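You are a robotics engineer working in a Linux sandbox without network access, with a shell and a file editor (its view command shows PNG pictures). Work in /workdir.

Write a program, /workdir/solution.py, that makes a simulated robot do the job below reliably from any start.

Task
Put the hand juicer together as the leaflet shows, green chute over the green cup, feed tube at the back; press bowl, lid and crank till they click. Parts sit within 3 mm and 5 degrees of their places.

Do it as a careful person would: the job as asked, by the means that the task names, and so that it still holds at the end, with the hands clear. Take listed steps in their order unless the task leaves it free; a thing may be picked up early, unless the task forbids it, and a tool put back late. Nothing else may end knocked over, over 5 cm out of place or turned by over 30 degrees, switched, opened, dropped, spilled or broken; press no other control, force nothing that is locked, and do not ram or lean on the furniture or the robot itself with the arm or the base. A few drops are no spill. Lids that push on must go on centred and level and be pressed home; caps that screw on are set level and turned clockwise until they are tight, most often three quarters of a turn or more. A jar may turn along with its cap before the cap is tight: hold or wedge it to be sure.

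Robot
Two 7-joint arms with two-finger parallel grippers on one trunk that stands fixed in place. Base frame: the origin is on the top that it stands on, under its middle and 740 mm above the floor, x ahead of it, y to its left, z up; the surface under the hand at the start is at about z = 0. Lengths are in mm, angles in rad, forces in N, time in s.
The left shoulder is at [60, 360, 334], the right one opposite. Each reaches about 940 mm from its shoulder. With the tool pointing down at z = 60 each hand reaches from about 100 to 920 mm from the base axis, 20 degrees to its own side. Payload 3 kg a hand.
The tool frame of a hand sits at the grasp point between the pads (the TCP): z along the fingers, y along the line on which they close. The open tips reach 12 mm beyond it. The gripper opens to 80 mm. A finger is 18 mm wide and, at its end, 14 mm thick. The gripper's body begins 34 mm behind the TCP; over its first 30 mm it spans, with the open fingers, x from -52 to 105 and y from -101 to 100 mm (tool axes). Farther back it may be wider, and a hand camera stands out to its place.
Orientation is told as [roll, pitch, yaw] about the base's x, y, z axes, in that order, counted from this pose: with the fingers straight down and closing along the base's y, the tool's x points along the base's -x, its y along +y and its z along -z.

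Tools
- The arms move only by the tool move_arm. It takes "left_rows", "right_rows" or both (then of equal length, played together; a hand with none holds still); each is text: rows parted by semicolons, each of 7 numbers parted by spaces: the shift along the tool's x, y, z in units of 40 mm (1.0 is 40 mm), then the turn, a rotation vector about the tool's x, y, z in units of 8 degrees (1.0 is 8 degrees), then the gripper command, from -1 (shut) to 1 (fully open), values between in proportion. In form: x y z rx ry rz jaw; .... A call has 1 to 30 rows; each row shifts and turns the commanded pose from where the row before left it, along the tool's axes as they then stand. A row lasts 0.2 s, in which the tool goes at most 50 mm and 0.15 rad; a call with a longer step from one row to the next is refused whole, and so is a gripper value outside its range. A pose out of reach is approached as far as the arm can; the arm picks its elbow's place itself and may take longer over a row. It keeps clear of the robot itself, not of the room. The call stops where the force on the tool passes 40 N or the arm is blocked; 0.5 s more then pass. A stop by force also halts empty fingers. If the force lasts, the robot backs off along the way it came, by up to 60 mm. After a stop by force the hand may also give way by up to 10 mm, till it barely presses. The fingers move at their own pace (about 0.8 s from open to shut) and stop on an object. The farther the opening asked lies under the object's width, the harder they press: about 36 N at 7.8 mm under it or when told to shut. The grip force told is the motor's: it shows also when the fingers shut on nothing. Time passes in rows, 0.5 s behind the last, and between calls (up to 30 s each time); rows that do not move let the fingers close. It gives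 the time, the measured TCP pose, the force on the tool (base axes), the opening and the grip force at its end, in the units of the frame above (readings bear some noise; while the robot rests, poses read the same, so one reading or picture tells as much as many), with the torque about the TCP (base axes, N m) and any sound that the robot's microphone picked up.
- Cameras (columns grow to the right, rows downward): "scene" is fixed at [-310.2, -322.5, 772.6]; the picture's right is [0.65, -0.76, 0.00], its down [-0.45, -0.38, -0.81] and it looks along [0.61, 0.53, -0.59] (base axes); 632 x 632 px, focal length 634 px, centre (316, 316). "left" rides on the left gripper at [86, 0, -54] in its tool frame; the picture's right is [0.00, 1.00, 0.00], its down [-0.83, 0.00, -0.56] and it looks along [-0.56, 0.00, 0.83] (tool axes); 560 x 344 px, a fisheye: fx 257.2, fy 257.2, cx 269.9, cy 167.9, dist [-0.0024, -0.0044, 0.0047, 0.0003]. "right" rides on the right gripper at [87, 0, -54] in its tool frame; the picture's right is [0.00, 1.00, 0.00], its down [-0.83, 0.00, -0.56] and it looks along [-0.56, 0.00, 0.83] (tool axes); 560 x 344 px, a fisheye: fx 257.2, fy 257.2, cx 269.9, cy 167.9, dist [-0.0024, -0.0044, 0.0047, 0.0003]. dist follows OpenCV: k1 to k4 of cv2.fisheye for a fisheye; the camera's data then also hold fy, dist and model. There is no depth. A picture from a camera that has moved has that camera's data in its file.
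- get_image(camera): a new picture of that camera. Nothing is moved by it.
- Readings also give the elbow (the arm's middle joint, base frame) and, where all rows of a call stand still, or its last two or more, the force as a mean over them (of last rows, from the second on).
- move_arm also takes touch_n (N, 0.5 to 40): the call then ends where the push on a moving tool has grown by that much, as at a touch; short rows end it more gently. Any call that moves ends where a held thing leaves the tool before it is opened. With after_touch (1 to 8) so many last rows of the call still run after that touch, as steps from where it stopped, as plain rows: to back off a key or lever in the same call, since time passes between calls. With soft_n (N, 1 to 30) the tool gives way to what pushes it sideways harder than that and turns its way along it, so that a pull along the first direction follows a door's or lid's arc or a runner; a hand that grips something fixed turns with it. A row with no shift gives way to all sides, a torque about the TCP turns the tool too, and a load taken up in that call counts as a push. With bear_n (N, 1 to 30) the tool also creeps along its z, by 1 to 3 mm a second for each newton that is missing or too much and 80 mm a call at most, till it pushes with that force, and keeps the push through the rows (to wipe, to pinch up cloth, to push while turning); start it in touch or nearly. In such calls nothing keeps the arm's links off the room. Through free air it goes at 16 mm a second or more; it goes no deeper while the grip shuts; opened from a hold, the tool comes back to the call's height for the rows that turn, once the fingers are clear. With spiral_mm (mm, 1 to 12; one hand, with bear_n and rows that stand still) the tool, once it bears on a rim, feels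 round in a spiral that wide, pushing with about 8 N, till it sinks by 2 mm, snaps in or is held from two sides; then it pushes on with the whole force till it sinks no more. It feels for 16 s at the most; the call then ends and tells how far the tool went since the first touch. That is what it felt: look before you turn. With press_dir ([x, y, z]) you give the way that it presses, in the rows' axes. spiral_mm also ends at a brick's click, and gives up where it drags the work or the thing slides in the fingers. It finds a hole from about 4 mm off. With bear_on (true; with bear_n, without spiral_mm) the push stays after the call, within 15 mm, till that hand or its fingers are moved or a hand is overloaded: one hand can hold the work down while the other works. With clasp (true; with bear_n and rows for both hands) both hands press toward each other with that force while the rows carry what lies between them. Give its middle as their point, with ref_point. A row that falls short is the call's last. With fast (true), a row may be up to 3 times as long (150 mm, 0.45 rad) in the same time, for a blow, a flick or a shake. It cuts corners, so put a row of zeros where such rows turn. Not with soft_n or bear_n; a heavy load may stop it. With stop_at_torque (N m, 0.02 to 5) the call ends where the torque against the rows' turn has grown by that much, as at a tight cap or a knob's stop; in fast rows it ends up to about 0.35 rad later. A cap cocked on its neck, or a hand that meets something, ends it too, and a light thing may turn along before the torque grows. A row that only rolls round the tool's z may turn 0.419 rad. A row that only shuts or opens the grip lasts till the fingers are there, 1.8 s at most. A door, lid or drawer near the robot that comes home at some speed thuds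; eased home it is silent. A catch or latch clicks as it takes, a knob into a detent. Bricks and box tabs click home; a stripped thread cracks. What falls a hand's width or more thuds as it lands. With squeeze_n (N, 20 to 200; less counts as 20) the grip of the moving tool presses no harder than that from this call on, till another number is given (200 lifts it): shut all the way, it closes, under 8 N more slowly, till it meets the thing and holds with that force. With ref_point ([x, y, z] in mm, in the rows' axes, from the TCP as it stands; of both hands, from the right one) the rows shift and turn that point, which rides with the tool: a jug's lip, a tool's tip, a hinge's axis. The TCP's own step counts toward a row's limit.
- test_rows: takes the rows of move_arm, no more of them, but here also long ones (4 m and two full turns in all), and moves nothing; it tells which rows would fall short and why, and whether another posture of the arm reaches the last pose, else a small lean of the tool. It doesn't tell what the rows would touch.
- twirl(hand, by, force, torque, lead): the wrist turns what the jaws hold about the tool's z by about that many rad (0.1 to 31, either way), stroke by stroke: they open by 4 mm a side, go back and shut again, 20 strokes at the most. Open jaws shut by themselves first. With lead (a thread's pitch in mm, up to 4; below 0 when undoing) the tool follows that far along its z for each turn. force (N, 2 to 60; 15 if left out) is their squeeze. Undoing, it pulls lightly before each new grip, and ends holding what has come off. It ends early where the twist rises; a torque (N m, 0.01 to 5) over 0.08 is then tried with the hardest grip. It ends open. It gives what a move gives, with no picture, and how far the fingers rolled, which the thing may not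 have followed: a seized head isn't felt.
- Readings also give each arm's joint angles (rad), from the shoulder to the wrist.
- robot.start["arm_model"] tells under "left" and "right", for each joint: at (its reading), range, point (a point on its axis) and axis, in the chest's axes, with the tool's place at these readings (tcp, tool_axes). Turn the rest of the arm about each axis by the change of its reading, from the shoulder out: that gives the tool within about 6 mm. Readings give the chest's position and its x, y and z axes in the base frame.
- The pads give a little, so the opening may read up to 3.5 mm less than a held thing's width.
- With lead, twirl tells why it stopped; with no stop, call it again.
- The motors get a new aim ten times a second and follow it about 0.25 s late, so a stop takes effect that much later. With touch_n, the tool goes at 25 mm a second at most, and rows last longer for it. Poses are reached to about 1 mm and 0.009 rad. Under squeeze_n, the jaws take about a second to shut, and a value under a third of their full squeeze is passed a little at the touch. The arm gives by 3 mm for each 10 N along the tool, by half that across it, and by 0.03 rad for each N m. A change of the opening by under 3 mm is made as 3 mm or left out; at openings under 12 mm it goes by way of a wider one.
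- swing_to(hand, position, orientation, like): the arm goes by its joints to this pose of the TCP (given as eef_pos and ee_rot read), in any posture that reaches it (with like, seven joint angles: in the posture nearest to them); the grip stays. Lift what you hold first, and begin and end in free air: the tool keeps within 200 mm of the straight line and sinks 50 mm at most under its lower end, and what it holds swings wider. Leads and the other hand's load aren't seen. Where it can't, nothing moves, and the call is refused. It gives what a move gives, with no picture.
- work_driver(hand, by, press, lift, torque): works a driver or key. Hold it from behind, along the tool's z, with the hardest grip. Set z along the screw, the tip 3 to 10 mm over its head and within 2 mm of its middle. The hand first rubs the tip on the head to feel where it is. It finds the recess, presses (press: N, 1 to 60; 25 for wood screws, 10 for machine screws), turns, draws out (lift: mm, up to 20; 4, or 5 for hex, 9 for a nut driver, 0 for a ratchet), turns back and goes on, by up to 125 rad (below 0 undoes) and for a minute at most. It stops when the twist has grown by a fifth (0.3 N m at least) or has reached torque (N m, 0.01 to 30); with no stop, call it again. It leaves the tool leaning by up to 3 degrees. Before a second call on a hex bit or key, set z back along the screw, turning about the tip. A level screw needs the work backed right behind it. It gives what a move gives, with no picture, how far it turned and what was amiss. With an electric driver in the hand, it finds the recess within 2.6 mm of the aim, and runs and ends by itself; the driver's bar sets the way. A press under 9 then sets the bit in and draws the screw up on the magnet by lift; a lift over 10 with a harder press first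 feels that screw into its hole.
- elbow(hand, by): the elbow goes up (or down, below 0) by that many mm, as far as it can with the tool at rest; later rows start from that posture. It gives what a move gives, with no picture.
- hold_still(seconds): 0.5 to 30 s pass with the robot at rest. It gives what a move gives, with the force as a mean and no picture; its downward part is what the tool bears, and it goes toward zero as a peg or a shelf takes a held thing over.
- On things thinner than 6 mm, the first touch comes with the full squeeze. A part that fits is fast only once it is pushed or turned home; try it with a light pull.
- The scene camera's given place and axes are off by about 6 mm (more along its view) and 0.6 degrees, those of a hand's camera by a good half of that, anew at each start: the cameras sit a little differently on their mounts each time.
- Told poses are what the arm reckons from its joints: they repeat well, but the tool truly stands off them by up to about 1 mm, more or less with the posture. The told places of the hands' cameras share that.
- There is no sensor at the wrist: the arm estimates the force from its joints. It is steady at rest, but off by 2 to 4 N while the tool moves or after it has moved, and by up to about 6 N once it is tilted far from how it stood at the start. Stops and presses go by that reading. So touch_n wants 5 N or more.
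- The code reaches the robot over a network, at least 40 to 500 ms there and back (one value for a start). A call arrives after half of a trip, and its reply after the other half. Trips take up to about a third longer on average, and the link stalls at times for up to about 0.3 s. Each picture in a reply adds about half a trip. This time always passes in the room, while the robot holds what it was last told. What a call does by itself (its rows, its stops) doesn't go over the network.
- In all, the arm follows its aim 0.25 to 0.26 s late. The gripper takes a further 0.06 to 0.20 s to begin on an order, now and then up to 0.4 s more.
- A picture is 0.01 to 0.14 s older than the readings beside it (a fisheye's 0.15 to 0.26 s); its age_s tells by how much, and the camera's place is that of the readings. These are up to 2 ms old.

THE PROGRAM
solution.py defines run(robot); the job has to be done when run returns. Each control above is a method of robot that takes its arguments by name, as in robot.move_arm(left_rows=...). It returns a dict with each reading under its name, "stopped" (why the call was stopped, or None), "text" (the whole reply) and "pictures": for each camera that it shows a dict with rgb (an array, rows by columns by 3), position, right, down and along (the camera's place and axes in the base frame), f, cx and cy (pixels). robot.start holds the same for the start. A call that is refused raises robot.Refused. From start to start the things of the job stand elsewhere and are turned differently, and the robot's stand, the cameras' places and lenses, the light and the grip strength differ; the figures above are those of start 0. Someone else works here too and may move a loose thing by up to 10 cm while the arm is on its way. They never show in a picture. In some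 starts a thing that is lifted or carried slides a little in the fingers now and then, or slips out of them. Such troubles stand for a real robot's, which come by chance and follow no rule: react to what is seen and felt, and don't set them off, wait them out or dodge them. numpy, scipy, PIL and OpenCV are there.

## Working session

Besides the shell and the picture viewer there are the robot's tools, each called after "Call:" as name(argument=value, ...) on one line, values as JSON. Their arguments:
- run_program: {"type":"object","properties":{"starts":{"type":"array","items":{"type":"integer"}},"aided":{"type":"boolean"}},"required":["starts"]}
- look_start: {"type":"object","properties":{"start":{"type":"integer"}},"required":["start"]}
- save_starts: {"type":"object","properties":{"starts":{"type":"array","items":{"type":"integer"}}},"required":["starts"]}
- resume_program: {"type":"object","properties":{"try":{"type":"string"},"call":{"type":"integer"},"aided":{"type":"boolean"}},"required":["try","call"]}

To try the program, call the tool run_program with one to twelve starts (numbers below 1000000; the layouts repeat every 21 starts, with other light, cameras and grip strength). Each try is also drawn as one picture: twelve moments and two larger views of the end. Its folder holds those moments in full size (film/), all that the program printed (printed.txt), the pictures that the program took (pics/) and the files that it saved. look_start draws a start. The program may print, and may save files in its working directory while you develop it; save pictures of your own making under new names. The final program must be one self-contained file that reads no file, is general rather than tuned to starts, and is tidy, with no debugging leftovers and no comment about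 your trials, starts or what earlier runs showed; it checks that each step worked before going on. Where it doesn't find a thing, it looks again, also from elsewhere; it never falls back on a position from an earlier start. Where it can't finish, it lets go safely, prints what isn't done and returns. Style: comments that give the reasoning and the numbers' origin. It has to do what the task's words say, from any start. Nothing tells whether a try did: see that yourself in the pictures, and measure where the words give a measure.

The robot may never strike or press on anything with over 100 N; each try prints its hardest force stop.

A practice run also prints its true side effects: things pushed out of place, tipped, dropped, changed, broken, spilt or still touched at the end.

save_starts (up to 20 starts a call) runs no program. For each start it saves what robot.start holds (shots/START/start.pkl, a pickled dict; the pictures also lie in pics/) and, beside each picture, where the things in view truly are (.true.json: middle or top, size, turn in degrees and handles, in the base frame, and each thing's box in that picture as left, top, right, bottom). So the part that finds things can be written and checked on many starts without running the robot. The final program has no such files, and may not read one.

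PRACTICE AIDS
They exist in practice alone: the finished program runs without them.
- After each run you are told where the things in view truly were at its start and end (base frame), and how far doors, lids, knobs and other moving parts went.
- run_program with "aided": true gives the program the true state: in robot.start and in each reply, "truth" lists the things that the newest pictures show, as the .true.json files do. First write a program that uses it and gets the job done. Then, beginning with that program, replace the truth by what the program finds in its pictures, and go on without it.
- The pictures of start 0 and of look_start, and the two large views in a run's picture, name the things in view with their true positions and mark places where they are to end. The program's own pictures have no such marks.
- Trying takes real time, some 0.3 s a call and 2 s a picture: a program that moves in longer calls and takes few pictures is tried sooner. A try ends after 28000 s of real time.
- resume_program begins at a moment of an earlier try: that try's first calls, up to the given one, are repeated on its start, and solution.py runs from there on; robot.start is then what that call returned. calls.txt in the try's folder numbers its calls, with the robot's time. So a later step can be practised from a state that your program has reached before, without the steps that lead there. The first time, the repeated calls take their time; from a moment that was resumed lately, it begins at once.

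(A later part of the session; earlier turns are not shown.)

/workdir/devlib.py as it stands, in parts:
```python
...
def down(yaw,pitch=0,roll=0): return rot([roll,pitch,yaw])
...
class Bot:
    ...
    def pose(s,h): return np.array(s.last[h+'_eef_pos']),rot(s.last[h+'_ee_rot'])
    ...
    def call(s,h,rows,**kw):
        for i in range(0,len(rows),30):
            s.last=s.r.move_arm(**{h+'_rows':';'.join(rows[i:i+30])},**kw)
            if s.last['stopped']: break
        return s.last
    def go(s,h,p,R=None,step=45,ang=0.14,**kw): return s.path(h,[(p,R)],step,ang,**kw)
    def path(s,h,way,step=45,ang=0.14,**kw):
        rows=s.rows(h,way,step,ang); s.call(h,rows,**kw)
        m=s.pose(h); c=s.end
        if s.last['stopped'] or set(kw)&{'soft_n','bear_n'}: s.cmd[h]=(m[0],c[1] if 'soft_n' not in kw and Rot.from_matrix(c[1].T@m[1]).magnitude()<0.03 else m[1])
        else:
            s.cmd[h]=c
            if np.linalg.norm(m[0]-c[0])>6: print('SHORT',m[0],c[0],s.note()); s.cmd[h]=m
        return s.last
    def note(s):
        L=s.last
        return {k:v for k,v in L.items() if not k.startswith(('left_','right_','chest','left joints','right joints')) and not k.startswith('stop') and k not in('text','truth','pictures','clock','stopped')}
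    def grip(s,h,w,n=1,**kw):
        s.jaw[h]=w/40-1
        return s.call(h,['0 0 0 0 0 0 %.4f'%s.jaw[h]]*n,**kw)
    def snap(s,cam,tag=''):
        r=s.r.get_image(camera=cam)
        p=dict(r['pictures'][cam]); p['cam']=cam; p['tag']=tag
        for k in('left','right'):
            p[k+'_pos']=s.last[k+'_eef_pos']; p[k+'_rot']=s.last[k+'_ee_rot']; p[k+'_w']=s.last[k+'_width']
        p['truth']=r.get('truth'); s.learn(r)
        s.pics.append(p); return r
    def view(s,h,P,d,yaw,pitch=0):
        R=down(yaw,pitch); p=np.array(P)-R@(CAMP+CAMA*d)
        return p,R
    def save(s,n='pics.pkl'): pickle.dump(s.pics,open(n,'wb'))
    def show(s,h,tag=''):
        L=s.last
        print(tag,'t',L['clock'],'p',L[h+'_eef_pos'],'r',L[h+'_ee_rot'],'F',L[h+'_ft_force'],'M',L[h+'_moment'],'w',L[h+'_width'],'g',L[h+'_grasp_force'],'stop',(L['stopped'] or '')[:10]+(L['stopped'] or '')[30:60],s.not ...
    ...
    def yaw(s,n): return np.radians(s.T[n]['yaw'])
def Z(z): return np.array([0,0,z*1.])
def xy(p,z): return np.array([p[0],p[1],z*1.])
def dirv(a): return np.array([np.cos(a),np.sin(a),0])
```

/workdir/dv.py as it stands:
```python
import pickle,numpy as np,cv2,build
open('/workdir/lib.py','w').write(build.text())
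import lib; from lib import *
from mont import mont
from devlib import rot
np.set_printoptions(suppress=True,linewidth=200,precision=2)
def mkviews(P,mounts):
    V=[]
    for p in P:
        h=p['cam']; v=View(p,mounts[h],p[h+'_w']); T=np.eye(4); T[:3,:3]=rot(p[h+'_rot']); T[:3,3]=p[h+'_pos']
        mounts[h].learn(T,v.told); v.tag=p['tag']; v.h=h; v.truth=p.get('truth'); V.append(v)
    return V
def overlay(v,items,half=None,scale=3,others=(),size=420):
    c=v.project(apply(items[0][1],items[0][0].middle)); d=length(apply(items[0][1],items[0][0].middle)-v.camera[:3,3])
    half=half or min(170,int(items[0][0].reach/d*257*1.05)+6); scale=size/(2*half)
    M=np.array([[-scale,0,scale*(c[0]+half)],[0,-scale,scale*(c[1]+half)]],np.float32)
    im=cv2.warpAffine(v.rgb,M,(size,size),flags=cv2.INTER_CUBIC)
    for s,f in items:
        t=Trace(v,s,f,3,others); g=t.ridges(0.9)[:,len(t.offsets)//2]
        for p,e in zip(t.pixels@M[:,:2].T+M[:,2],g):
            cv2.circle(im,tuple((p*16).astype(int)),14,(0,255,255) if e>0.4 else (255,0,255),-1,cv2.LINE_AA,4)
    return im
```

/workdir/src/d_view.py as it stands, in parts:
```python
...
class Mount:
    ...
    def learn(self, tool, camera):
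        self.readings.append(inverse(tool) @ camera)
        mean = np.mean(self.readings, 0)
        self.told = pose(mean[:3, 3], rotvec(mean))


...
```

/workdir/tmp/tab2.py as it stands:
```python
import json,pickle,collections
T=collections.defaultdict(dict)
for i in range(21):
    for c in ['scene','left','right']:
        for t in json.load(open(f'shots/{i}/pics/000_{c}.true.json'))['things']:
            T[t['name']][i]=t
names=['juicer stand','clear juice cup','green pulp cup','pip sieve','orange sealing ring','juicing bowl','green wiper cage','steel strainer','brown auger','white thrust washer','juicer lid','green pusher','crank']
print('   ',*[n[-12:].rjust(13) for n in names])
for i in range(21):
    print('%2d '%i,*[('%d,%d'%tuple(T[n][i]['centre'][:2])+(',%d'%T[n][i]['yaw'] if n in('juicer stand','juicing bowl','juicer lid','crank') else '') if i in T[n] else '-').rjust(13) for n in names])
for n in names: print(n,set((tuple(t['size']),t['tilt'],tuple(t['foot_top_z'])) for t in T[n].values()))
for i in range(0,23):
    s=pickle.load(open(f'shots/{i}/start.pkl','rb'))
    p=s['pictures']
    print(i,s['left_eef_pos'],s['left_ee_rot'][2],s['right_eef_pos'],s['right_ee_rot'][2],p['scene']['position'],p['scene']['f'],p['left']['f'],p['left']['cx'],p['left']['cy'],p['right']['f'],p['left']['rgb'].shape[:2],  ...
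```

```bash
cd /workdir; cat solution.py; python3 tmp/tab2.py; ls runs tmp; cat tmp/t1.py
```

```text
import sys,os
sys.path.insert(0,'/workdir')
from devlib import *
np.set_printoptions(suppress=True,precision=3,linewidth=200)
S={'left':np.array([60,360,0.]),'right':np.array([60,-360,0.])}
def park(b,h,az=2.6):
    p=b.cmd[h][0]; a0=np.arctan2(*(p-S[h])[1::-1]); s=1 if h=='left' else -1
    b.path(h,[(xy(p,350),None)]+[(xy(S[h]+420*dirv(a),450),down(a)) for a in np.linspace(a0,s*az,6)])
def unpark(b,h,a1):
    p=b.cmd[h][0]; a0=np.arctan2(*(p-S[h])[1::-1])
    b.path(h,[(xy(S[h]+420*dirv(a),400),down(a)) for a in np.linspace(a0,a1,6)])
def tour(b,h,C,tag,yaws,d=170):
    for y,pt in yaws:
        p,R=b.view(h,C,d,y,pt); b.go(h,p,R); b.snap(h,tag)
def run(robot):
    b=Bot(robot); h='right'
    park(b,'left')
    A=xy(b.at('juicer stand'),0); sy=b.yaw('juicer stand'); X=dirv(sy); Y=dirv(sy+np.pi/2)
    tour(b,h,A+Z(70),'stand',[(0,0.3),(0,-0.2),(0.8,0),(1.6,0.2),(2.4,0),(3.1,-0.2),(1.6,0)],190)
    def job(h,n,P,w,yaw,T,z0,z1,yaw2,sq=20,press=None,w2=None):
        b.grip(h,w)
        b.path(h,[(xy(b.cmd[h][0],300),None),(xy(P,300),down(yaw)),(P+Z(90),None)]); b.snap(h,n+' above')
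        b.go(h,P+Z(40)); b.snap(h,n+' near')
        b.go(h,P,step=15); b.show(h,n); b.snap(h,n+' at')
        b.grip(h,0,squeeze_n=sq); b.show(h,'  grip'); zg=b.pose(h)[0][2]
        b.go(h,P+Z(20)); b.snap(h,n+' lifted')
        R=down(yaw2)
        b.path(h,[(xy(P,300),None),(xy(T,300),R),(xy(T,z0+zg+15)-R[:,0]*50,R)]); b.snap(h,n+' off')
        b.go(h,xy(T,z0+zg)); b.snap(h,n+' hover'); b.show(h,'  hover')
        b.go(h,xy(T,z1+zg),step=3,touch_n=6); b.show(h,'  down'); print('      foot at',b.pose(h)[0][2]-zg)
        b.snap(h,n+' seated')
        b.grip(h,w2 or w); b.show(h,'  open'); b.go(h,b.cmd[h][0]+Z(50)); b.snap(h,n+' left'); print('      ',b.T[n])
        b.save()
    at=lambda n,z: xy(b.at(n),z)
    job(h,'clear juice cup',at('clear juice cup',54),68,0.7,A-78*X,25,0,sy+np.pi)
    job(h,'green pulp cup',at('green pulp cup',54),68,0.4,A+78*X,25,0,sy+np.pi)
    job(h,'pip sieve',at('pip sieve',22),72,0.8,A-78*X,70,40,sy+np.pi)
    job(h,'orange sealing ring',at('orange sealing ring',28),60,0.0,A,102,50,0.7)
    park(b,h); h='left'; unpark(b,h,0)
    by=b.yaw('juicing bowl')
    job(h,'juicing bowl',at('juicing bowl',46)+40.5*dirv(by+np.pi/2),24,by-np.pi,A+40.5*Y,125,70,sy,sq=200)
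    b.grip(h,72); b.path(h,[(xy(A,220),down(0.0-0.5)),(xy(A,160),None)]); b.snap(h,'before press')
    b.go(h,xy(A,120),step=3,touch_n=6); b.show(h,'touch')
    for k in range(8):
        b.go(h,b.cmd[h][0]-Z(1.5)); b.show(h,'press')
        if b.last['left_ft_force'][2]>30 or b.last['stopped']: break
    b.go(h,xy(A,200)); b.snap(h,'after press'); print(b.T['juicing bowl'])
    b.grip(h,80); park(b,h); h='right'; unpark(b,h,1.0)
    job(h,'green wiper cage',at('green wiper cage',58),80,2.76,A,145,70,0.7)
    job(h,'steel strainer',at('steel strainer',67),72,1.9,A,155,70,0.7)
    job(h,'brown auger',at('brown auger',91),26,1.1,A,165,70,0.7,sq=200)
    job(h,'white thrust washer',at('white thrust washer',29),40,0.0,A,180,120,0.7)
    tour(b,h,A+Z(160),'auger in',[(0,0.3),(0,-0.3),(1.6,0.0)],150)
    ly=b.yaw('juicer lid')
    job(h,'juicer lid',at('juicer lid',48)+26*dirv(ly+np.pi/2),50,ly+np.pi/2,A+26*Y,200,100,sy+np.pi/2,sq=200)
    b.save()
     juicer stand  ar juice cup  een pulp cup     pip sieve  sealing ring  juicing bowl  n wiper cage  eel strainer   brown auger  hrust washer    juicer lid  green pusher         crank
 0    348,175,-90        305,-2       560,-84       117,126       478,215   523,485,-97       215,345       148,245        205,27       478,140  375,440,-115       361,-93    431,99,-70
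 1      273,116,5       297,-68      307,-177      118,-138        486,62   468,252,-90       234,330       346,284        391,-4       485,-13     56,169,71       194,-90      181,2,-2
 2     348,75,-90      265,-106      368,-202      361,-115        485,99   512,308,-71       128,213        145,82      285,-203        488,24    351,315,78      466,-208     237,82,89
 3     324,86,-81      380,-123      359,-201        159,45       462,101    479,325,87       220,339        96,144      258,-155        467,26   366,330,-87      547,-213  103,-88,-125
 4     340,56,-97      343,-124      371,-199      228,-190       480,144   461,291,-83        194,59       209,285             -        480,69    327,305,47      589,-262  200,-86,-161
 5     351,78,-89       361,-99      452,-195        168,39       491,167    509,394,80       199,304       225,150        253,54        483,92   348,327,-68       176,-52   470,-18,-97
 6    287,402,-18       355,206       390,104        92,144       493,413  491,654,-179       184,605       284,551       203,225       490,338   349,690,-96        522,89   486,227,-92
 7     358,97,-91      302,-148      448,-205        94,-70       476,125   478,298,-90       204,321       150,175       222,-51        479,50   370,308,-90      557,-243    239,122,88
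 8    363,117,-95       347,-70      393,-150      217,-123       478,115   575,367,-91       306,355        149,49       232,-43        478,40  185,212,-149      572,-257   478,-71,-90
 9     319,65,-89      292,-132      416,-202      143,-251       480,121   343,256,175       116,205       365,370       123,-49        481,46     146,85,-2      533,-219     465,12,-3
10   331,315,-100       372,123         354,0        197,33       458,327   477,514,-85       118,476       137,206       258,110       461,253     346,540,4       592,-29   464,141,-88
11     355,69,-89      347,-117      330,-201      182,-161       483,143   473,304,-98        106,95       194,-18       232,-92        484,68  337,314,-147      464,-188    229,95,102
12    369,132,-90      351,-101      353,-188       118,130       478,115   478,298,-90         249,5       191,248      170,-149        478,40   316,345,-92      561,-200   471,-156,-8
13      236,132,6      330,-162      499,-175      160,-121       483,141   488,283,-86       210,292       397,-18        223,18        483,66   342,316,-63       49,-141     524,-2,96
14    349,104,-90      308,-110      286,-201       150,-65       476,134   469,291,-95       357,306       197,286        168,89        478,59     354,415,2        250,75  456,-194,148
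15     347,74,-92      295,-121      377,-180      564,-255       470,123    429,321,51       292,275       146,240      273,-196        472,48      132,7,40       385,-95   473,-64,-89
16       282,30,8       282,-94      383,-184      161,-175        481,50   479,312,-89       308,378       133,186       104,-63       477,-25  344,186,-147      595,-252  470,-136,-93
17    347,112,-95       360,-80      189,-140       183,-53       478,115    605,359,-7       207,322       212,139        191,52        478,40   348,341,-78      544,-195   376,-189,34
18     336,68,-89      243,-129      356,-200      391,-118       478,115   464,247,-87       182,287       139,159       216,-37        478,40   342,283,115      456,-207   478,-43,-13
19    358,202,-90       382,-11      368,-202        214,17       470,133   478,298,-90       176,131       285,412      321,-133        472,58   219,296,-12       274,-61  157,-106,144
20     298,135,-6       364,-85      345,-183      161,-146       490,143   478,298,-90       247,276         311,7       288,-87        486,68    367,275,74      548,-187    164,4,-171
juicer stand {((250.0, 104.0, 116.0), 0, (0.0, 116.0))}
clear juice cup {((54.0, 53.0, 52.0), 0, (0.0, 52.0))}
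green pulp cup {((54.0, 53.0, 52.0), 0, (0.0, 52.0))}
pip sieve {((57.0, 56.0, 18.0), 0, (0.0, 18.0))}
orange sealing ring {((48.0, 46.0, 4.0), 0, (18.0, 22.0))}
juicing bowl {((144.0, 84.0, 46.0), 0, (0.0, 46.0))}
green wiper cage {((76.0, 74.0, 52.0), 0, (0.0, 52.0))}
steel strainer {((58.0, 57.0, 62.0), 0, (0.0, 62.0))}
brown auger {((39.0, 39.0, 95.0), 0, (0.0, 95.0))}
white thrust washer {((28.0, 28.0, 4.0), 0, (18.0, 23.0))}
juicer lid {((92.0, 92.0, 52.0), 0, (0.0, 52.0))}
green pusher {((36.0, 36.0, 32.0), 0, (0.0, 32.0))}
crank {((95.0, 22.0, 63.0), 90, (-3.0, 22.0)), ((95.0, 22.0, 63.0), 11, (-16.0, 65.0)), ((95.0, 22.0, 63.0), 99, (-1.0, 32.0)), ((95.0, 22.0, 63.0), 97, (2.0, 32.0)), ((95.0, 22.0, 63.0), 4, (4.0, 74.0)), ((95.0, 22.0, 63.0), 113, (-17.0, 45.0)), ((95.0, 22.0, 63.0), 90, (3.0, 33.0))}
0 [510.0, 436.5, 331.6] -0.002 [571.8, 2.8, 271.7] 0.0 [-310.2 -322.5  772.6] 633.7 257.2 269.9 167.9 257.2 (344, 560) [60.0, 360.0, 0.0]
1 [528.1, 388.4, 328.5] 0.0 [660.2, -121.0, 320.4] 0.0 [-134.1 -339.3  891.1] 582.3 257.2 269.9 167.9 257.2 (344, 560) [60.0, 360.0, 0.0]
2 [578.5, 208.9, 261.9] 0.0 [544.4, -229.0, 300.4] 0.0 [ 114.3   92.8 1078.5] 600.7 257.2 269.9 167.9 257.2 (344, 560) [60.0, 360.0, 0.0]
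3 [573.9, 208.6, 318.3] 0.0 [617.0, -195.6, 261.9] 0.0 [ -54.3  -39.7 1079.8] 673.7 257.2 269.9 167.9 257.2 (344, 560) [60.0, 360.0, 0.0]
4 [645.6, 171.0, 267.0] -0.002 [597.2, -299.5, 283.9] 0.0 [123.6 788.2 687.9] 573.9 257.2 269.9 167.9 257.2 (344, 560) [60.0, 360.0, 0.0]
5 [586.2, 358.6, 351.6] 0.0 [634.7, -111.7, 297.7] 0.0 [ 121.7 -631.4  632.6] 785.0 257.2 269.9 167.9 257.2 (344, 560) [60.0, 360.0, 0.0]
6 [368.9, 561.4, 264.8] 0.0 [550.4, 102.4, 344.0] 0.0 [-136.  -190.3  849.3] 646.5 257.2 269.9 167.9 257.2 (344, 560) [60.0, 360.0, 0.0]
7 [507.5, 268.4, 285.3] 0.0 [555.1, -141.2, 335.0] 0.0 [128.5 943.6 539.8] 636.8 257.2 269.9 167.9 257.2 (344, 560) [60.0, 360.0, 0.0]
8 [590.5, 172.6, 324.2] 0.009 [466.0, -282.5, 359.9] 0.0 [  77.6 -697.2  728.1] 738.5 257.2 269.9 167.9 257.2 (344, 560) [60.0, 360.0, 0.0]
9 [616.8, 291.2, 302.3] 0.002 [594.5, -317.8, 355.2] 0.002 [  -2.  -157.1 1103.6] 512.7 257.2 269.9 167.9 257.2 (344, 560) [60.0, 360.0, 0.0]
10 [495.1, 454.4, 297.0] 0.0 [694.4, -359.9, 296.8] 0.0 [-111.7 -417.1 1038.2] 689.8 257.2 269.9 167.9 257.2 (344, 560) [60.0, 360.0, 0.0]
11 [529.3, 169.0, 277.9] 0.0 [504.3, -204.6, 337.9] 0.0 [ 121.3 -108.2 1019.6] 615.3 257.2 269.9 167.9 257.2 (344, 560) [60.0, 360.0, 0.0]
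12 [534.4, 346.8, 264.2] 0.004 [601.7, -216.6, 300.3] 0.0 [-96.6  12.3 886.9] 240.5 257.2 269.9 167.9 257.2 (344, 560) [60.0, 360.0, 0.0]
13 [555.2, 195.8, 338.0] 0.002 [588.6, -253.7, 352.8] 0.002 [  29.7 -264.9 1097.5] 623.4 257.2 269.9 167.9 257.2 (344, 560) [60.0, 360.0, 0.0]
14 [482.1, 286.1, 283.0] 0.002 [558.7, -175.6, 344.0] -0.001 [  18.6 -191.9 1048.3] 627.3 257.2 269.9 167.9 257.2 (344, 560) [60.0, 360.0, 0.0]
15 [485.7, 242.2, 316.3] 0.0 [493.0, -219.6, 367.3] 0.0 [  1.2 829.6 723.2] 658.0 257.2 269.9 167.9 257.2 (344, 560) [60.0, 360.0, 0.0]
16 [548.1, 112.2, 291.0] -0.003 [544.3, -387.0, 317.8] 0.0 [  50.9  -77.5 1127.8] 601.8 257.2 269.9 167.9 257.2 (344, 560) [60.0, 360.0, 0.0]
17 [521.6, 241.3, 283.4] 0.0 [616.8, -291.2, 319.9] -0.002 [  30.  -121.2 1061.1] 692.0 257.2 269.9 167.9 257.2 (344, 560) [60.0, 360.0, 0.0]
18 [643.9, 232.1, 286.7] 0.0 [694.7, -360.0, 286.7] 0.0 [  25.8  -92.3 1140.5] 747.8 257.2 269.9 167.9 257.2 (344, 560) [60.0, 360.0, 0.0]
19 [432.6, 453.0, 370.0] 0.0 [484.2, 27.6, 341.0] 0.0 [-231.8 -318.9  766.6] 679.6 257.2 269.9 167.9 257.2 (344, 560) [60.0, 360.0, 0.0]
20 [510.8, 151.6, 366.0] 0.002 [535.1, -259.2, 288.7] 0.002 [ 113.8 -652.6  732.9] 820.6 257.2 269.9 167.9 257.2 (344, 560) [60.0, 360.0, 0.0]
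21 [352.7, 420.5, 283.5] 0.002 [520.0, 11.7, 327.8] 0.0 [-265.4 -296.3  833.6] 637.7 257.2 269.9 167.9 257.2 (344, 560) [60.0, 360.0, 0.0]
22 [452.2, 329.7, 318.3] 0.001 [589.9, -120.4, 266.8] 0.0 [ 90.9 739.7 757.9] 819.5 257.2 269.9 167.9 257.2 (344, 560) [60.0, 360.0, 0.0]
runs:
003_start5
004_start3
005_start5
006_start5
007_start5

tmp:
a.png
b.png
dims.py
m0.png
m1.png
m2.png
m3.png
t1.py
tab.py
tab.txt
tab2.py
import sys; sys.path.insert(0,'/workdir')
from dv import *
import time
M={h:Mount() for h in HANDS}; M['right'].fix=pose([3.275,3.577-0.9,-3.76-1.3],[-0.0035,0.0064,-0.0023])
V7=mkviews(pickle.load(open('runs/007_start5/pics.pkl','rb')),M)
V6=mkviews(pickle.load(open('runs/006_start5/pics.pkl','rb')),M)
print(M['right'].told, M['left'].told)
def vs(n,V=V7): return [v for v in V if v.tag in (n+' above',n+' near')]
r=np.radians
J=[('stand',V7[1:7:2],yawed(r(-89),(351,78,0))),('green cup',vs('green pulp cup'),yawed(0,(452,-195,0))),('clear cup',vs('clear juice cup'),yawed(0,(361,-99,0))),('sieve',vs('pip sieve'),yawed(0,(168,39,0))),
('ring',vs('orange sealing ring'),yawed(0,(491,167,18))),('washer',vs('white thrust washer'),yawed(0,(483,92,18))),('strainer',vs('steel strainer'),yawed(0,(225,150,0))),('auger',vs('brown auger'),yawed(0,(253,54,0))),
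('lid',vs('juicer lid'),yawed(r(-68),(348,327,0))),('pusher',vs('green pusher',V6),yawed(0,(176,-52,0))),('bowl',vs('juicing bowl'),yawed(r(80),(509,394,0))),('crank',vs('crank',V6),yawed(r(-97),(474.5,19,11))@pose(turn=(0,r(4),0)))]
ims=[]
for n,V,f in J:
    t=time.time(); F=Fit(V,SHAPES[n],f,[2,2,1.5,1e-4 if n!='crank' else .05,1e-4 if n!='crank' else .05,0.03 if n in('stand','lid','bowl','crank') else 1e-4])
    print(n,F.frame[:3,3],np.degrees(rotvec(F.frame)),'%.2f %d'%(F.score,F.seen),'%.2fs'%(time.time()-t))
    ims.append(overlay(V[-1],[(SHAPES[n],F.frame)]))
mont(ims,4,'tmp/a.png')
```

View /workdir/start0/pics/000_scene.png

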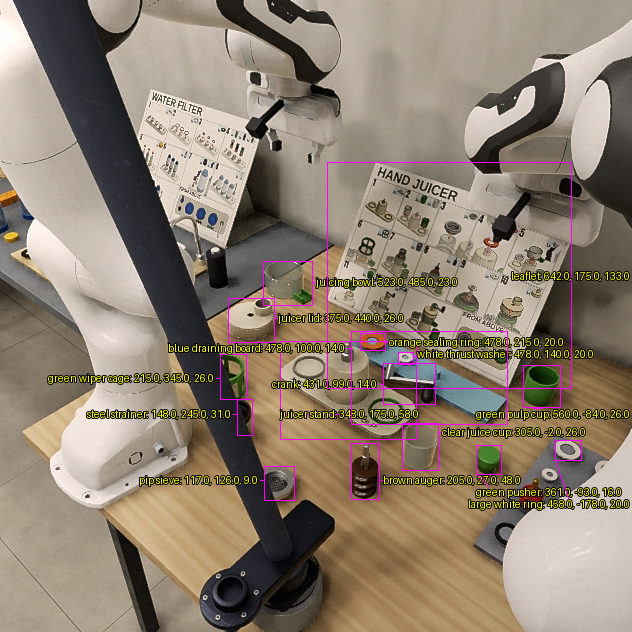

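```bash
cd /workdir; cat > solution.py <<'EOF'
import sys,os
sys.path.insert(0,'/workdir')
from devlib import *
np.set_printoptions(suppress=True,precision=3,linewidth=200)
S={'left':np.array([60,360,0.]),'right':np.array([60,-360,0.])}
def park(b,h,az=2.0):
    p=b.cmd[h][0]; a0=np.arctan2(*(p-S[h])[1::-1]); s=1 if h=='left' else -1
    b.path(h,[(xy(p,350),None)]+[(xy(S[h]+420*dirv(a),450),down(a)) for a in np.linspace(a0,s*az,6)])
def unpark(b,h,a1):
    p=b.cmd[h][0]; a0=np.arctan2(*(p-S[h])[1::-1])
    b.path(h,[(xy(S[h]+420*dirv(a),400),down(a)) for a in np.linspace(a0,a1,6)])
def tour(b,h,C,tag,yaws,d=170):
    for y,pt in yaws:
        p,R=b.view(h,C,d,y,pt); b.go(h,p,R); b.snap(h,tag)
def press(b,h,P,n):
    b.go(h,P,step=3,touch_n=6); b.show(h,'touch')
    for k in range(14):
        b.go(h,b.cmd[h][0]-Z(1.0)); L=b.last
        print('   z',L[h+'_eef_pos'][2],'F',L[h+'_ft_force'],b.note(),(L['stopped'] or '')[:30])
        if L[h+'_ft_force'][2]>34 or L['stopped']: break
def run(robot):
    b=Bot(robot); h='right'
    park(b,'left')
    A=xy(b.at('juicer stand'),0); sy=b.yaw('juicer stand'); X=dirv(sy); Y=dirv(sy+np.pi/2)
    def job(h,n,P,w,yaw,T,z0,z1,yaw2,sq=20,w2=None):
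        b.grip(h,w)
        b.path(h,[(xy(b.cmd[h][0],300),None),(xy(P,300),down(yaw)),(P+Z(90),None)]); b.snap(h,n+' above')
        b.go(h,P+Z(40)); b.snap(h,n+' near')
        b.go(h,P,step=15)
        b.grip(h,0,squeeze_n=sq); b.show(h,n); zg=b.pose(h)[0][2]
        b.go(h,P+Z(20)); b.snap(h,n+' lifted')
        R=down(yaw2)
        b.path(h,[(xy(P,330),None),(xy(T,330),R)])
        b.go(h,xy(T,z0+zg)); b.snap(h,n+' hover')
        b.go(h,xy(T,z1+zg-4),step=3,touch_n=6); print('      foot at',b.pose(h)[0][2]-zg,b.last[h+'_ft_force'],b.note())
        if b.pose(h)[0][2]-zg>z1+5:
            r=b.call(h,['0 0 0 0 0 0 -1']*2,bear_n=8,spiral_mm=3); b.cmd[h]=(b.pose(h)[0],R); b.show(h,'  spiral')
            b.go(h,xy(b.cmd[h][0],z1+zg-4),step=3,touch_n=6); print('      foot at',b.pose(h)[0][2]-zg,b.last[h+'_ft_force'])
        b.snap(h,n+' seated')
        b.grip(h,w2 or w); b.go(h,b.cmd[h][0]+Z(50)); b.snap(h,n+' left'); print('      ',b.T[n])
        b.save()
    at=lambda n,z: xy(b.at(n),z)
    job(h,'clear juice cup',at('clear juice cup',54),68,0.7,A-86*X,25,12,sy+np.pi)
    job(h,'green pulp cup',at('green pulp cup',54),68,0.4,A+86*X,25,12,sy+np.pi)
    job(h,'pip sieve',at('pip sieve',22),72,0.8,A-86*X,70,54,sy+np.pi)
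    job(h,'orange sealing ring',at('orange sealing ring',28),60,0.0,A,102,66,0.7)
    park(b,h); h='left'; unpark(b,h,0)
    by=b.yaw('juicing bowl')
    job(h,'juicing bowl',at('juicing bowl',46)+40.5*dirv(by+np.pi/2),24,by,A+40.5*Y,125,86,sy,sq=200)
    b.grip(h,72); b.path(h,[(xy(A,220),down(-0.5)),(xy(A,160),None)]); b.snap(h,'before press')
    press(b,h,xy(A,120),'bowl')
    b.go(h,xy(A,200)); b.snap(h,'after press'); print(b.T['juicing bowl'])
    b.grip(h,80); park(b,h); h='right'; unpark(b,h,1.0)
    tour(b,h,A+Z(110),'bowl on',[(0,0.3),(0,-0.2),(1.6,0.0)],170)
    cy=b.yaw('green wiper cage')
    job(h,'green wiper cage',at('green wiper cage',56)+35.5*dirv(1.5+np.pi/2),24,1.5,A+35.5*dirv(0.7+np.pi/2),145,86,0.7,w2=14)
    tour(b,h,A+Z(110),'cage in',[(0,0.3),(0,-0.2),(1.6,0.0)],170)
    job(h,'steel strainer',at('steel strainer',67),72,1.2,A,155,86,0.7,w2=66)
    job(h,'brown auger',at('brown auger',91),26,1.1,A,165,98,0.7,sq=200)
    job(h,'white thrust washer',at('white thrust washer',29),40,0.0,A,180,130,0.7)
    tour(b,h,A+Z(160),'auger in',[(0,0.3),(0,-0.3),(1.6,0.0)],150)
    b.save()
EOF
```

```text
(no output)
```

Call:
run_program(starts=[11], aided=true)

```text
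start 11: the program ran to its end; ended at 376 s after 204 calls; force stops 2, the hardest at 53 N; side effects: none; picture: runs/008_start11/film.png
truly, at the start (base frame, mm): juicer stand middle [355.0, 69.0, 58.0], turned -89.0 degrees; clear juice cup middle [347.0, -117.0, 26.0], turned 133.0 degrees; green pulp cup middle [330.0, -201.0, 26.0], turned 84.0 degrees; pip sieve middle [182.0, -161.0, 9.0], turned -79.0 degrees; orange sealing ring middle [483.0, 143.0, 20.0], turned -89.0 degrees; green wiper cage middle [106.0, 95.0, 26.0], turned 11.0 degrees; steel strainer middle [194.0, -18.0, 31.0], turned 119.0 degrees; brown auger middle [232.0, -92.0, 48.0], turned 179.0 degrees; white thrust washer middle [484.0, 68.0, 20.0], turned -89.0 degrees; green pusher middle [464.0, -188.0, 16.0], turned -104.0 degrees; juicing bowl middle [473.0, 304.0, 23.0], turned -98.0 degrees; juicer lid middle [337.0, 314.0, 26.0], turned -147.0 degrees; crank middle [229.0, 95.0, 9.0], turned 102.0 degrees; leaflet middle [651.0, 137.0, 133.0], turned -90.0 degrees; blue draining board middle [484.0, 28.0, 14.0], turned -89.0 degrees; large white ring middle [458.0, -278.0, 20.0], turned -90.0 degrees
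truly, at the end (base frame, mm): juicer stand middle [355.0, 69.0, 58.0], turned -89.0 degrees; clear juice cup middle [354.0, 154.0, 38.0], turned -176.0 degrees; green pulp cup middle [357.0, -17.0, 38.0], turned 152.0 degrees; pip sieve middle [182.0, -161.0, 9.0], turned -79.0 degrees; orange sealing ring middle [355.0, 69.0, 84.0], turned -48.0 degrees; green wiper cage middle [356.0, 68.0, 108.0], turned -34.0 degrees; steel strainer middle [355.0, 69.0, 117.0], turned 91.0 degrees; brown auger middle [355.0, 69.0, 146.0], turned 157.0 degrees; white thrust washer middle [484.0, 67.0, 20.0], turned -89.0 degrees; green pusher middle [464.0, -188.0, 16.0], turned -104.0 degrees; juicing bowl middle [473.0, 304.0, 23.0], turned -98.0 degrees; juicer lid middle [337.0, 314.0, 26.0], turned -147.0 degrees; crank middle [229.0, 95.0, 9.0], turned 102.0 degrees; blue draining board middle [484.0, 27.0, 14.0], turned -89.0 degrees; leaflet middle [652.0, 137.0, 133.0], turned -90.0 degrees; red valve middle [325.0, -278.0, 41.0], turned -90.0 degrees
7, -0.8] M [-0.11, 0.17, 0.16] w 72.5 g 0.0 stop  
   z 118.0 F [-0.4, 0.5, 0.1] {} 
   z 117.2 F [-0.3, -0.4, 0.1] {} 
   z 116.1 F [-0.4, 0.5, 0.9] {} 
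   z 115.0 F [0.2, 1.9, 0.1] {} 
   z 113.8 F [-0.2, 1.5, -0.5] {} 
   z 113.2 F [1.0, 0.2, -0.1] {} 
   z 113.4 F [0.9, 0.2, -0.1] {} 
   z 111.7 F [1.6, 1.0, 1.1] {} 
   z 110.6 F [0.6, 0.7, 0.6] {} 
   z 109.4 F [1.0, 0.1, 0.4] {} 
   z 108.5 F [0.0, 1.1, 0.5] {} 
   z 107.4 F [0.1, 0.8, 1.2] {} 
   z 106.3 F [0.6, -0.3, 0.1] {} 
   z 105.4 F [-0.2, 0.1, 1.5] {} 
{'name': 'juicing bowl', 'centre': [473.0, 304.0, 23.0], 'size': [144.0, 84.0, 46.0], 'yaw': -98.0, 'tilt': 0, 'foot_top_z': [0.0, 46.0]}
SHORT [ 74.6  98.7 210.4] [ 70.589  97.511 146.   ] {'right hand out of reach, approached as far as the arm can': "row 13 (row 13: the arm would meet the robot's body; short by 24.0 mm and 0.0 rad)"}
green wiper cage t 236.7 p [71.1, 98.5, 55.9] r [0.0, 0.002, 1.494] F [-0.1, 0.1, 0.2] M [-0.04, 0.07, 0.07] w 3.8 g 17.3 stop  
      foot at 82.0 [-0.6, 0.5, -0.3] {}
       {'name': 'green wiper cage', 'centre': [357.0, 69.0, 108.0], 'size': [76.0, 74.0, 52.0], 'yaw': -32.0, 'tilt': 1, 'foot_top_z': [80.0, 135.0]}
steel strainer t 274.7 p [194.0, -17.7, 66.5] r [0.0, -0.003, 1.199] F [0.3, 1.7, -0.9] M [-0.1, 0.15, 0.02] w 56.5 g 17.4 stop  
      foot at 86.0 [-0.1, 0.9, 0.2] {}
       {'name': 'steel strainer', 'centre': [355.0, 69.0, 117.0], 'size': [58.0, 57.0, 62.0], 'yaw': 90.0, 'tilt': 0, 'foot_top_z': [86.0, 148.0]}
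brown auger t 304.0 p [231.2, -92.5, 90.6] r [-0.003, -0.002, 1.098] F [-0.9, 0.4, -0.8] M [-0.01, 0.0, -0.04] w 7.3 g 29.1 stop  
      foot at 98.1 [1.1, -0.2, 0.1] {}
       {'name': 'brown auger', 'centre': [355.0, 69.0, 146.0], 'size': [39.0, 39.0, 95.0], 'yaw': 156.0, 'tilt': 0, 'foot_top_z': [98.0, 193.0]}
SHORT [487.6  66.3  77.3] [484.  67.  69.] {}
white thrust washer t 332.0 p [491.0, 66.4, 67.8] r [0.01, 0.091, -0.005] F [-0.1, -0.3, 0.0] M [0.11, 0.16, -0.13] w 0.0 g 22.4 stop  
SHORT [490.   66.   57.7] [484.  67.  49.] {}
SHORT [339.8  69.6 316.7] [355.  69. 330.] {}
      foot at 137.5 [0.0, 1.1, 1.7] {}
  spiral t 361.1 p [355.8, 67.6, 205.5] r [-0.024, -0.031, 0.681] F [1.5, 0.7, 8.4] M [0.05, 0.24, 0.03] w 0.0 g 22.7 stop  {'the right tool went since the first touch': [0.0, -2.1, 0.0]}
      foot at 137.7 [-0.3, -0.3, 1.4]
       {'name': 'white thrust washer', 'centre': [484.0, 67.0, 20.0], 'size': [28.0, 28.0, 4.0], 'yaw': -89.0, 'tilt': 0, 'foot_top_z': [18.0, 23.0]}
```

```bash
cd /workdir; cat runs/008_start11/printed.txt | cut -c1-330; cat runs/008_start11/calls.txt | cut -c1-110 | sed -n 28,100p
```

```text
clear juice cup t 17.4 p [347.0, -116.8, 54.6] r [0.0, 0.0, 0.698] F [-1.8, -0.6, 2.8] M [0.05, 0.0, -0.04] w 52.9 g 16.8 stop  
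      foot at 11.899999999999999 [2.0, 1.1, 2.0] {}
       {'name': 'clear juice cup', 'centre': [354.0, 154.0, 38.0], 'size': [54.0, 53.0, 52.0], 'yaw': -176.0, 'tilt': 0, 'foot_top_z': [12.0, 64.0]}
green pulp cup t 44.2 p [329.6, -201.8, 54.4] r [0.0, 0.002, 0.403] F [-1.2, 0.1, 2.3] M [0.06, -0.01, 0.15] w 52.9 g 17.1 stop  
      foot at 11.899999999999999 [-1.6, -1.1, 0.3] {}
       {'name': 'green pulp cup', 'centre': [357.0, -17.0, 38.0], 'size': [54.0, 53.0, 52.0], 'yaw': 152.0, 'tilt': 0, 'foot_top_z': [12.0, 64.0]}
SHORT [ 182.9 -160.7  222.9] [ 182. -161.  112.] {'right hand out of reach, approached as far as the arm can': 'row 14 (row 14: joint 2, 4 at its end (1 is at the shoulder); short by 36.0 mm and 0.0 rad)'}
SHORT [ 183.1 -159.2  218.8] [ 182. -161.   62.] {'right hand out of reach, approached as far as the arm can': 'row 1 (row 1: joint 2, 4 at its end (1 is at the shoulder); short by 36.0 mm and 0.0 rad)'}
SHORT [ 184.5 -158.3  212.2] [ 182. -161.   22.] {'right hand out of reach, approached as far as the arm can': 'row 1 (row 1: joint 2, 4 at its end (1 is at the shoulder); short by 8.0 mm and 0.0 rad)'}
pip sieve t 71.6 p [184.5, -158.3, 212.0] r [0.003, 0.009, 0.803] F [0.7, 0.0, -0.1] M [-0.02, 0.14, 0.03] w 0.0 g 16.5 stop  
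SHORT [ 184.6 -156.8  207.3] [ 182. -161.   42.] {'right hand out of reach, approached as far as the arm can': 'row 1 (row 1: joint 2, 4 at its end (1 is at the shoulder); short by 38.0 mm and 0.0 rad)'}
      foot at 49.5 [1.4, 0.7, 0.5] {}
       {'name': 'pip sieve', 'centre': [182.0, -161.0, 9.0], 'size': [57.0, 56.0, 18.0], 'yaw': -79.0, 'tilt': 0, 'foot_top_z': [0.0, 18.0]}
orange sealing ring t 98.1 p [483.8, 141.3, 27.8] r [-0.002, -0.002, -0.002] F [1.2, 1.4, 0.7] M [0.02, 0.22, -0.11] w 47.2 g 17.1 stop  
      foot at 78.0 [-0.2, -0.6, 1.6] {}
  spiral t 115.7 p [356.1, 69.8, 94.3] r [0.0, 0.0, 0.7] F [-1.8, -1.0, 0.7] M [0.04, -0.01, -0.01] w 47.2 g 16.9 stop stopped in it sank and bears again, or i {'the right tool went since the first touch': [0.5, 0.6, 0.0]}
      foot at 66.5 [-0.7, 0.0, 0.1]
       {'name': 'orange sealing ring', 'centre': [355.0, 69.0, 84.0], 'size': [48.0, 46.0, 4.0], 'yaw': -49.0, 'tilt': 0, 'foot_top_z': [82.0, 86.0]}
juicing bowl t 149.3 p [513.5, 298.4, 64.9] r [0.0, 0.0, -1.712] F [0.5, 1.0, 0.2] M [-0.11, 0.1, 0.13] w 0.0 g 21.9 stop  
      foot at 81.79999999999998 [0.0, 1.1, 0.8] {}
       {'name': 'juicing bowl', 'centre': [473.0, 304.0, 23.0], 'size': [144.0, 84.0, 46.0], 'yaw': -98.0, 'tilt': 0, 'foot_top_z': [0.0, 46.0]}
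touch t 174.5 p [354.4, 68.8, 119.1] r [0.004, -0.003, -0.502] F [0.6, 0.7, -0.8] M [-0.11, 0.17, 0.16] w 72.5 g 0.0 stop  
   z 118.0 F [-0.4, 0.5, 0.1] {} 
   z 117.2 F [-0.3, -0.4, 0.1] {} 
   z 116.1 F [-0.4, 0.5, 0.9] {} 
   z 115.0 F [0.2, 1.9, 0.1] {} 
   z 113.8 F [-0.2, 1.5, -0.5] {} 
   z 113.2 F [1.0, 0.2, -0.1] {} 
   z 113.4 F [0.9, 0.2, -0.1] {} 
   z 111.7 F [1.6, 1.0, 1.1] {} 
   z 110.6 F [0.6, 0.7, 0.6] {} 
   z 109.4 F [1.0, 0.1, 0.4] {} 
   z 108.5 F [0.0, 1.1, 0.5] {} 
   z 107.4 F [0.1, 0.8, 1.2] {} 
   z 106.3 F [0.6, -0.3, 0.1] {} 
   z 105.4 F [-0.2, 0.1, 1.5] {} 
{'name': 'juicing bowl', 'centre': [473.0, 304.0, 23.0], 'size': [144.0, 84.0, 46.0], 'yaw': -98.0, 'tilt': 0, 'foot_top_z': [0.0, 46.0]}
SHORT [ 74.6  98.7 210.4] [ 70.589  97.511 146.   ] {'right hand out of reach, approached as far as the arm can': "row 13 (row 13: the arm would meet the robot's body; short by 24.0 mm and 0.0 rad)"}
green wiper cage t 236.7 p [71.1, 98.5, 55.9] r [0.0, 0.002, 1.494] F [-0.1, 0.1, 0.2] M [-0.04, 0.07, 0.07] w 3.8 g 17.3 stop  
      foot at 82.0 [-0.6, 0.5, -0.3] {}
       {'name': 'green wiper cage', 'centre': [357.0, 69.0, 108.0], 'size': [76.0, 74.0, 52.0], 'yaw': -32.0, 'tilt': 1, 'foot_top_z': [80.0, 135.0]}
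steel strainer t 274.7 p [194.0, -17.7, 66.5] r [0.0, -0.003, 1.199] F [0.3, 1.7, -0.9] M [-0.1, 0.15, 0.02] w 56.5 g 17.4 stop  
      foot at 86.0 [-0.1, 0.9, 0.2] {}
       {'name': 'steel strainer', 'centre': [355.0, 69.0, 117.0], 'size': [58.0, 57.0, 62.0], 'yaw': 90.0, 'tilt': 0, 'foot_top_z': [86.0, 148.0]}
brown auger t 304.0 p [231.2, -92.5, 90.6] r [-0.003, -0.002, 1.098] F [-0.9, 0.4, -0.8] M [-0.01, 0.0, -0.04] w 7.3 g 29.1 stop  
      foot at 98.1 [1.1, -0.2, 0.1] {}
       {'name': 'brown auger', 'centre': [355.0, 69.0, 146.0], 'size': [39.0, 39.0, 95.0], 'yaw': 156.0, 'tilt': 0, 'foot_top_z': [98.0, 193.0]}
SHORT [487.6  66.3  77.3] [484.  67.  69.] {}
white thrust washer t 332.0 p [491.0, 66.4, 67.8] r [0.01, 0.091, -0.005] F [-0.1, -0.3, 0.0] M [0.11, 0.16, -0.13] w 0.0 g 22.4 stop  
SHORT [490.   66.   57.7] [484.  67.  49.] {}
SHORT [339.8  69.6 316.7] [355.  69. 330.] {}
      foot at 137.5 [0.0, 1.1, 1.7] {}
  spiral t 361.1 p [355.8, 67.6, 205.5] r [-0.024, -0.031, 0.681] F [1.5, 0.7, 8.4] M [0.05, 0.24, 0.03] w 0.0 g 22.7 stop  {'the right tool went since the first touch': [0.0, -2.1, 0.0]}
      foot at 137.7 [-0.3, -0.3, 1.4]
       {'name': 'white thrust washer', 'centre': [484.0, 67.0, 20.0], 'size': [28.0, 28.0, 4.0], 'yaw': -89.0, 'tilt': 0, 'foot_top_z': [18.0, 23.0]}
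28 50.1 s move_arm
29 52.3 s move_arm
30 52.7 s get_image
31 55.2 s move_arm
32 55.6 s get_image
33 57.2 s move_arm
34 58.5 s move_arm
35 59.2 s get_image
36 60.8 s move_arm
37 64.7 s move_arm
38 65.2 s get_image
39 66.5 s move_arm
40 67.0 s get_image
41 68.3 s move_arm
42 71.6 s move_arm
43 72.8 s move_arm
44 73.2 s get_image
45 76.6 s move_arm
46 77.9 s move_arm
47 78.3 s get_image
48 80.9 s move_arm
49 81.4 s get_image
50 83.5 s move_arm
51 84.9 s move_arm
52 85.3 s get_image
53 87.1 s move_arm
54 91.6 s move_arm
55 92.0 s get_image
56 93.6 s move_arm
57 94.1 s get_image
58 95.9 s move_arm
59 98.1 s move_arm
60 99.2 s move_arm
61 99.7 s get_image
62 103.5 s move_arm
63 105.5 s move_arm
64 105.9 s get_image
65 109.2 s move_arm
66 115.7 s move_arm
67 117.1 s move_arm
68 117.5 s get_image
69 119.1 s move_arm
70 120.4 s move_arm
71 120.8 s get_image
72 128.8 s move_arm
73 131.5 s move_arm
74 137.0 s move_arm
75 138.7 s move_arm
76 143.7 s move_arm
77 144.1 s get_image
78 145.6 s move_arm
79 146.0 s get_image
80 147.8 s move_arm
81 149.3 s move_arm
82 150.5 s move_arm
83 150.9 s get_image
84 154.6 s move_arm
85 156.3 s move_arm
86 156.8 s get_image
87 160.9 s move_arm
88 161.4 s get_image
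89 163.1 s move_arm
90 164.5 s move_arm
91 164.9 s get_image
92 167.1 s move_arm
93 170.1 s move_arm
94 170.6 s get_image
95 174.5 s move_arm
96 175.6 s move_arm
97 176.8 s move_arm
98 177.9 s move_arm
99 179.0 s move_arm
100 180.2 s move_arm
```

View /workdir/runs/008_start11/film.png

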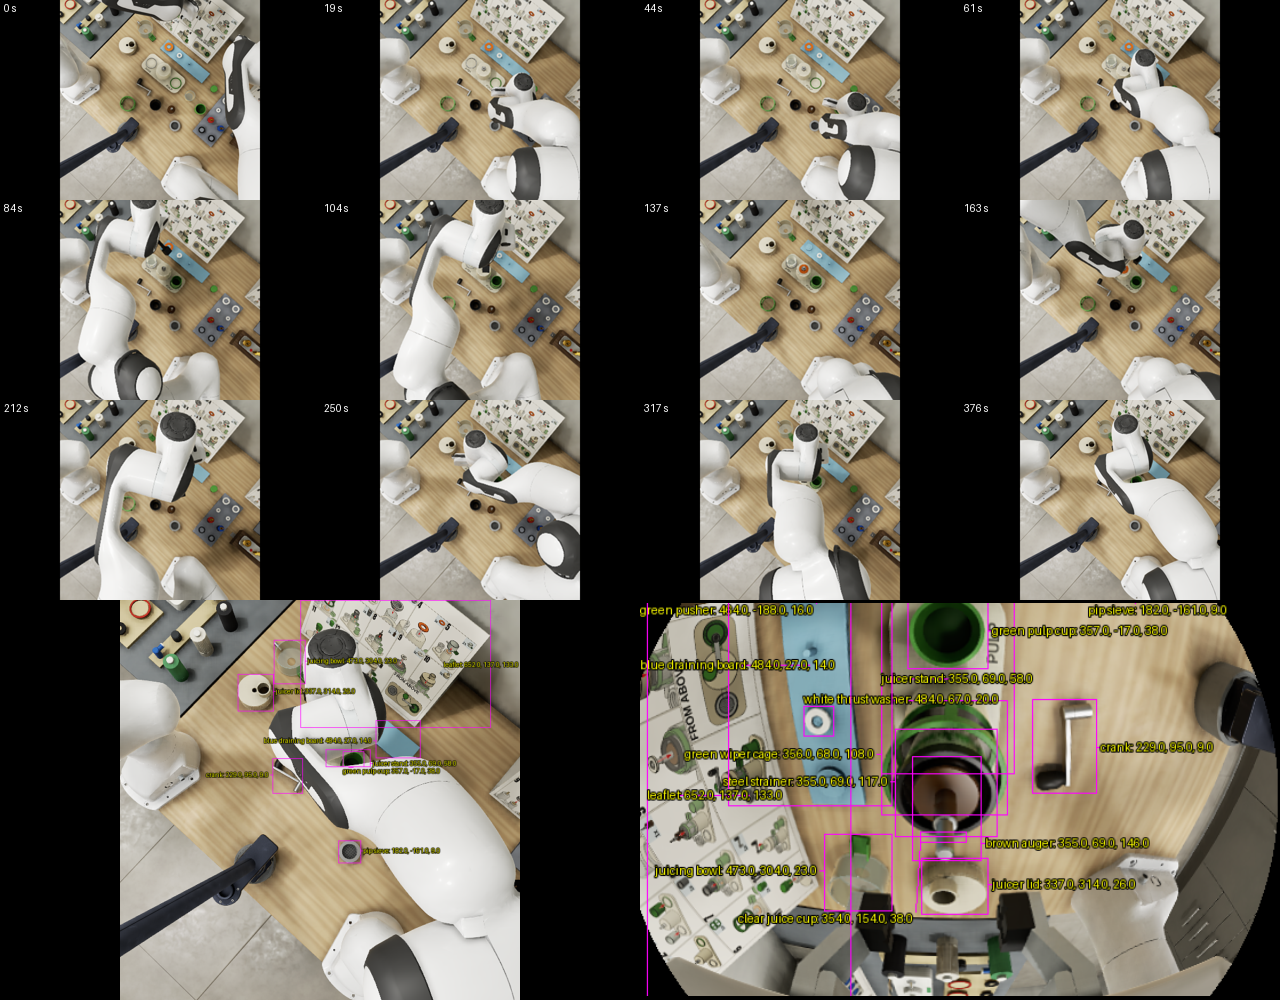

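```bash
cd /workdir; python3 - <<'EOF'
s=open('solution.py').read()
i=s.index("    job(h,'clear juice cup'")
s=s[:i]+'''    park(b,h); h='left'; unpark(b,h,0)
    by=b.yaw('juicing bowl')
    job(h,'juicing bowl',at('juicing bowl',46)-40.5*dirv(by+np.pi/2),24,by,A-40.5*Y,125,86,sy,sq=200)
    b.grip(h,72); b.path(h,[(xy(A,220),down(-0.5)),(xy(A,160),None)]); b.snap(h,'before press')
    press(b,h,xy(A,120),'bowl')
    b.go(h,xy(A,200)); b.snap(h,'after press'); print(b.T['juicing bowl'])
    b.grip(h,80); park(b,h); h='right'; unpark(b,h,1.0)
    tour(b,h,A+Z(110),'bowl on',[(0,0.3),(0,-0.2),(1.6,0.0)],170)
    job(h,'green wiper cage',at('green wiper cage',56)+35.5*dirv(1.5-np.pi/2),24,1.5,A+35.5*dirv(0.7-np.pi/2),145,86,0.7,w2=10)
    tour(b,h,A+Z(110),'cage in',[(0,0.3),(0,-0.2),(1.6,0.0)],170)
    job(h,'steel strainer',at('steel strainer',67),72,1.2,A,155,86,0.7,w2=66)
    job(h,'brown auger',at('brown auger',91),26,1.1,A,165,98,0.7,sq=200)
    job(h,'white thrust washer',at('white thrust washer',29),40,2.9,A,180,130,0.7)
    tour(b,h,A+Z(160),'auger in',[(0,0.3),(0,-0.3),(1.6,0.0)],150)
    b.save()
'''
s=s.replace("    park(b,'left')\n","    b.T.update({t['name']:t for t in pickle.load(open('/workdir/runs/008_start11/pics.pkl','rb'))[0]['truth']}); b.learn(pickle.load(open('/workdir/shots/11/start.pkl','rb'))); b.T.update(T0)\n")
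s=s.replace("def run(robot):","""T0={n:dict(name=n,centre=c,yaw=y) for n,c,y in [('juicer stand',[355,69,58],-89),('juicing bowl',[473,304,23],-98),('green wiper cage',[106,95,26],11),('steel strainer',[194,-18,31],0),('brown auger',[232,-92,48],0),('white thrust washer',[484,68,20],0),('green pusher',[464,-188,16],0),('juicer lid',[337,314,26],-147)]}
def run(robot):""")
s=s.replace("b.go(h,P,step=15)\n","b.go(h,P,step=15,touch_n=10)\n")
open('solution.py','w').write(s)
EOF
```

```text
(no output)
```

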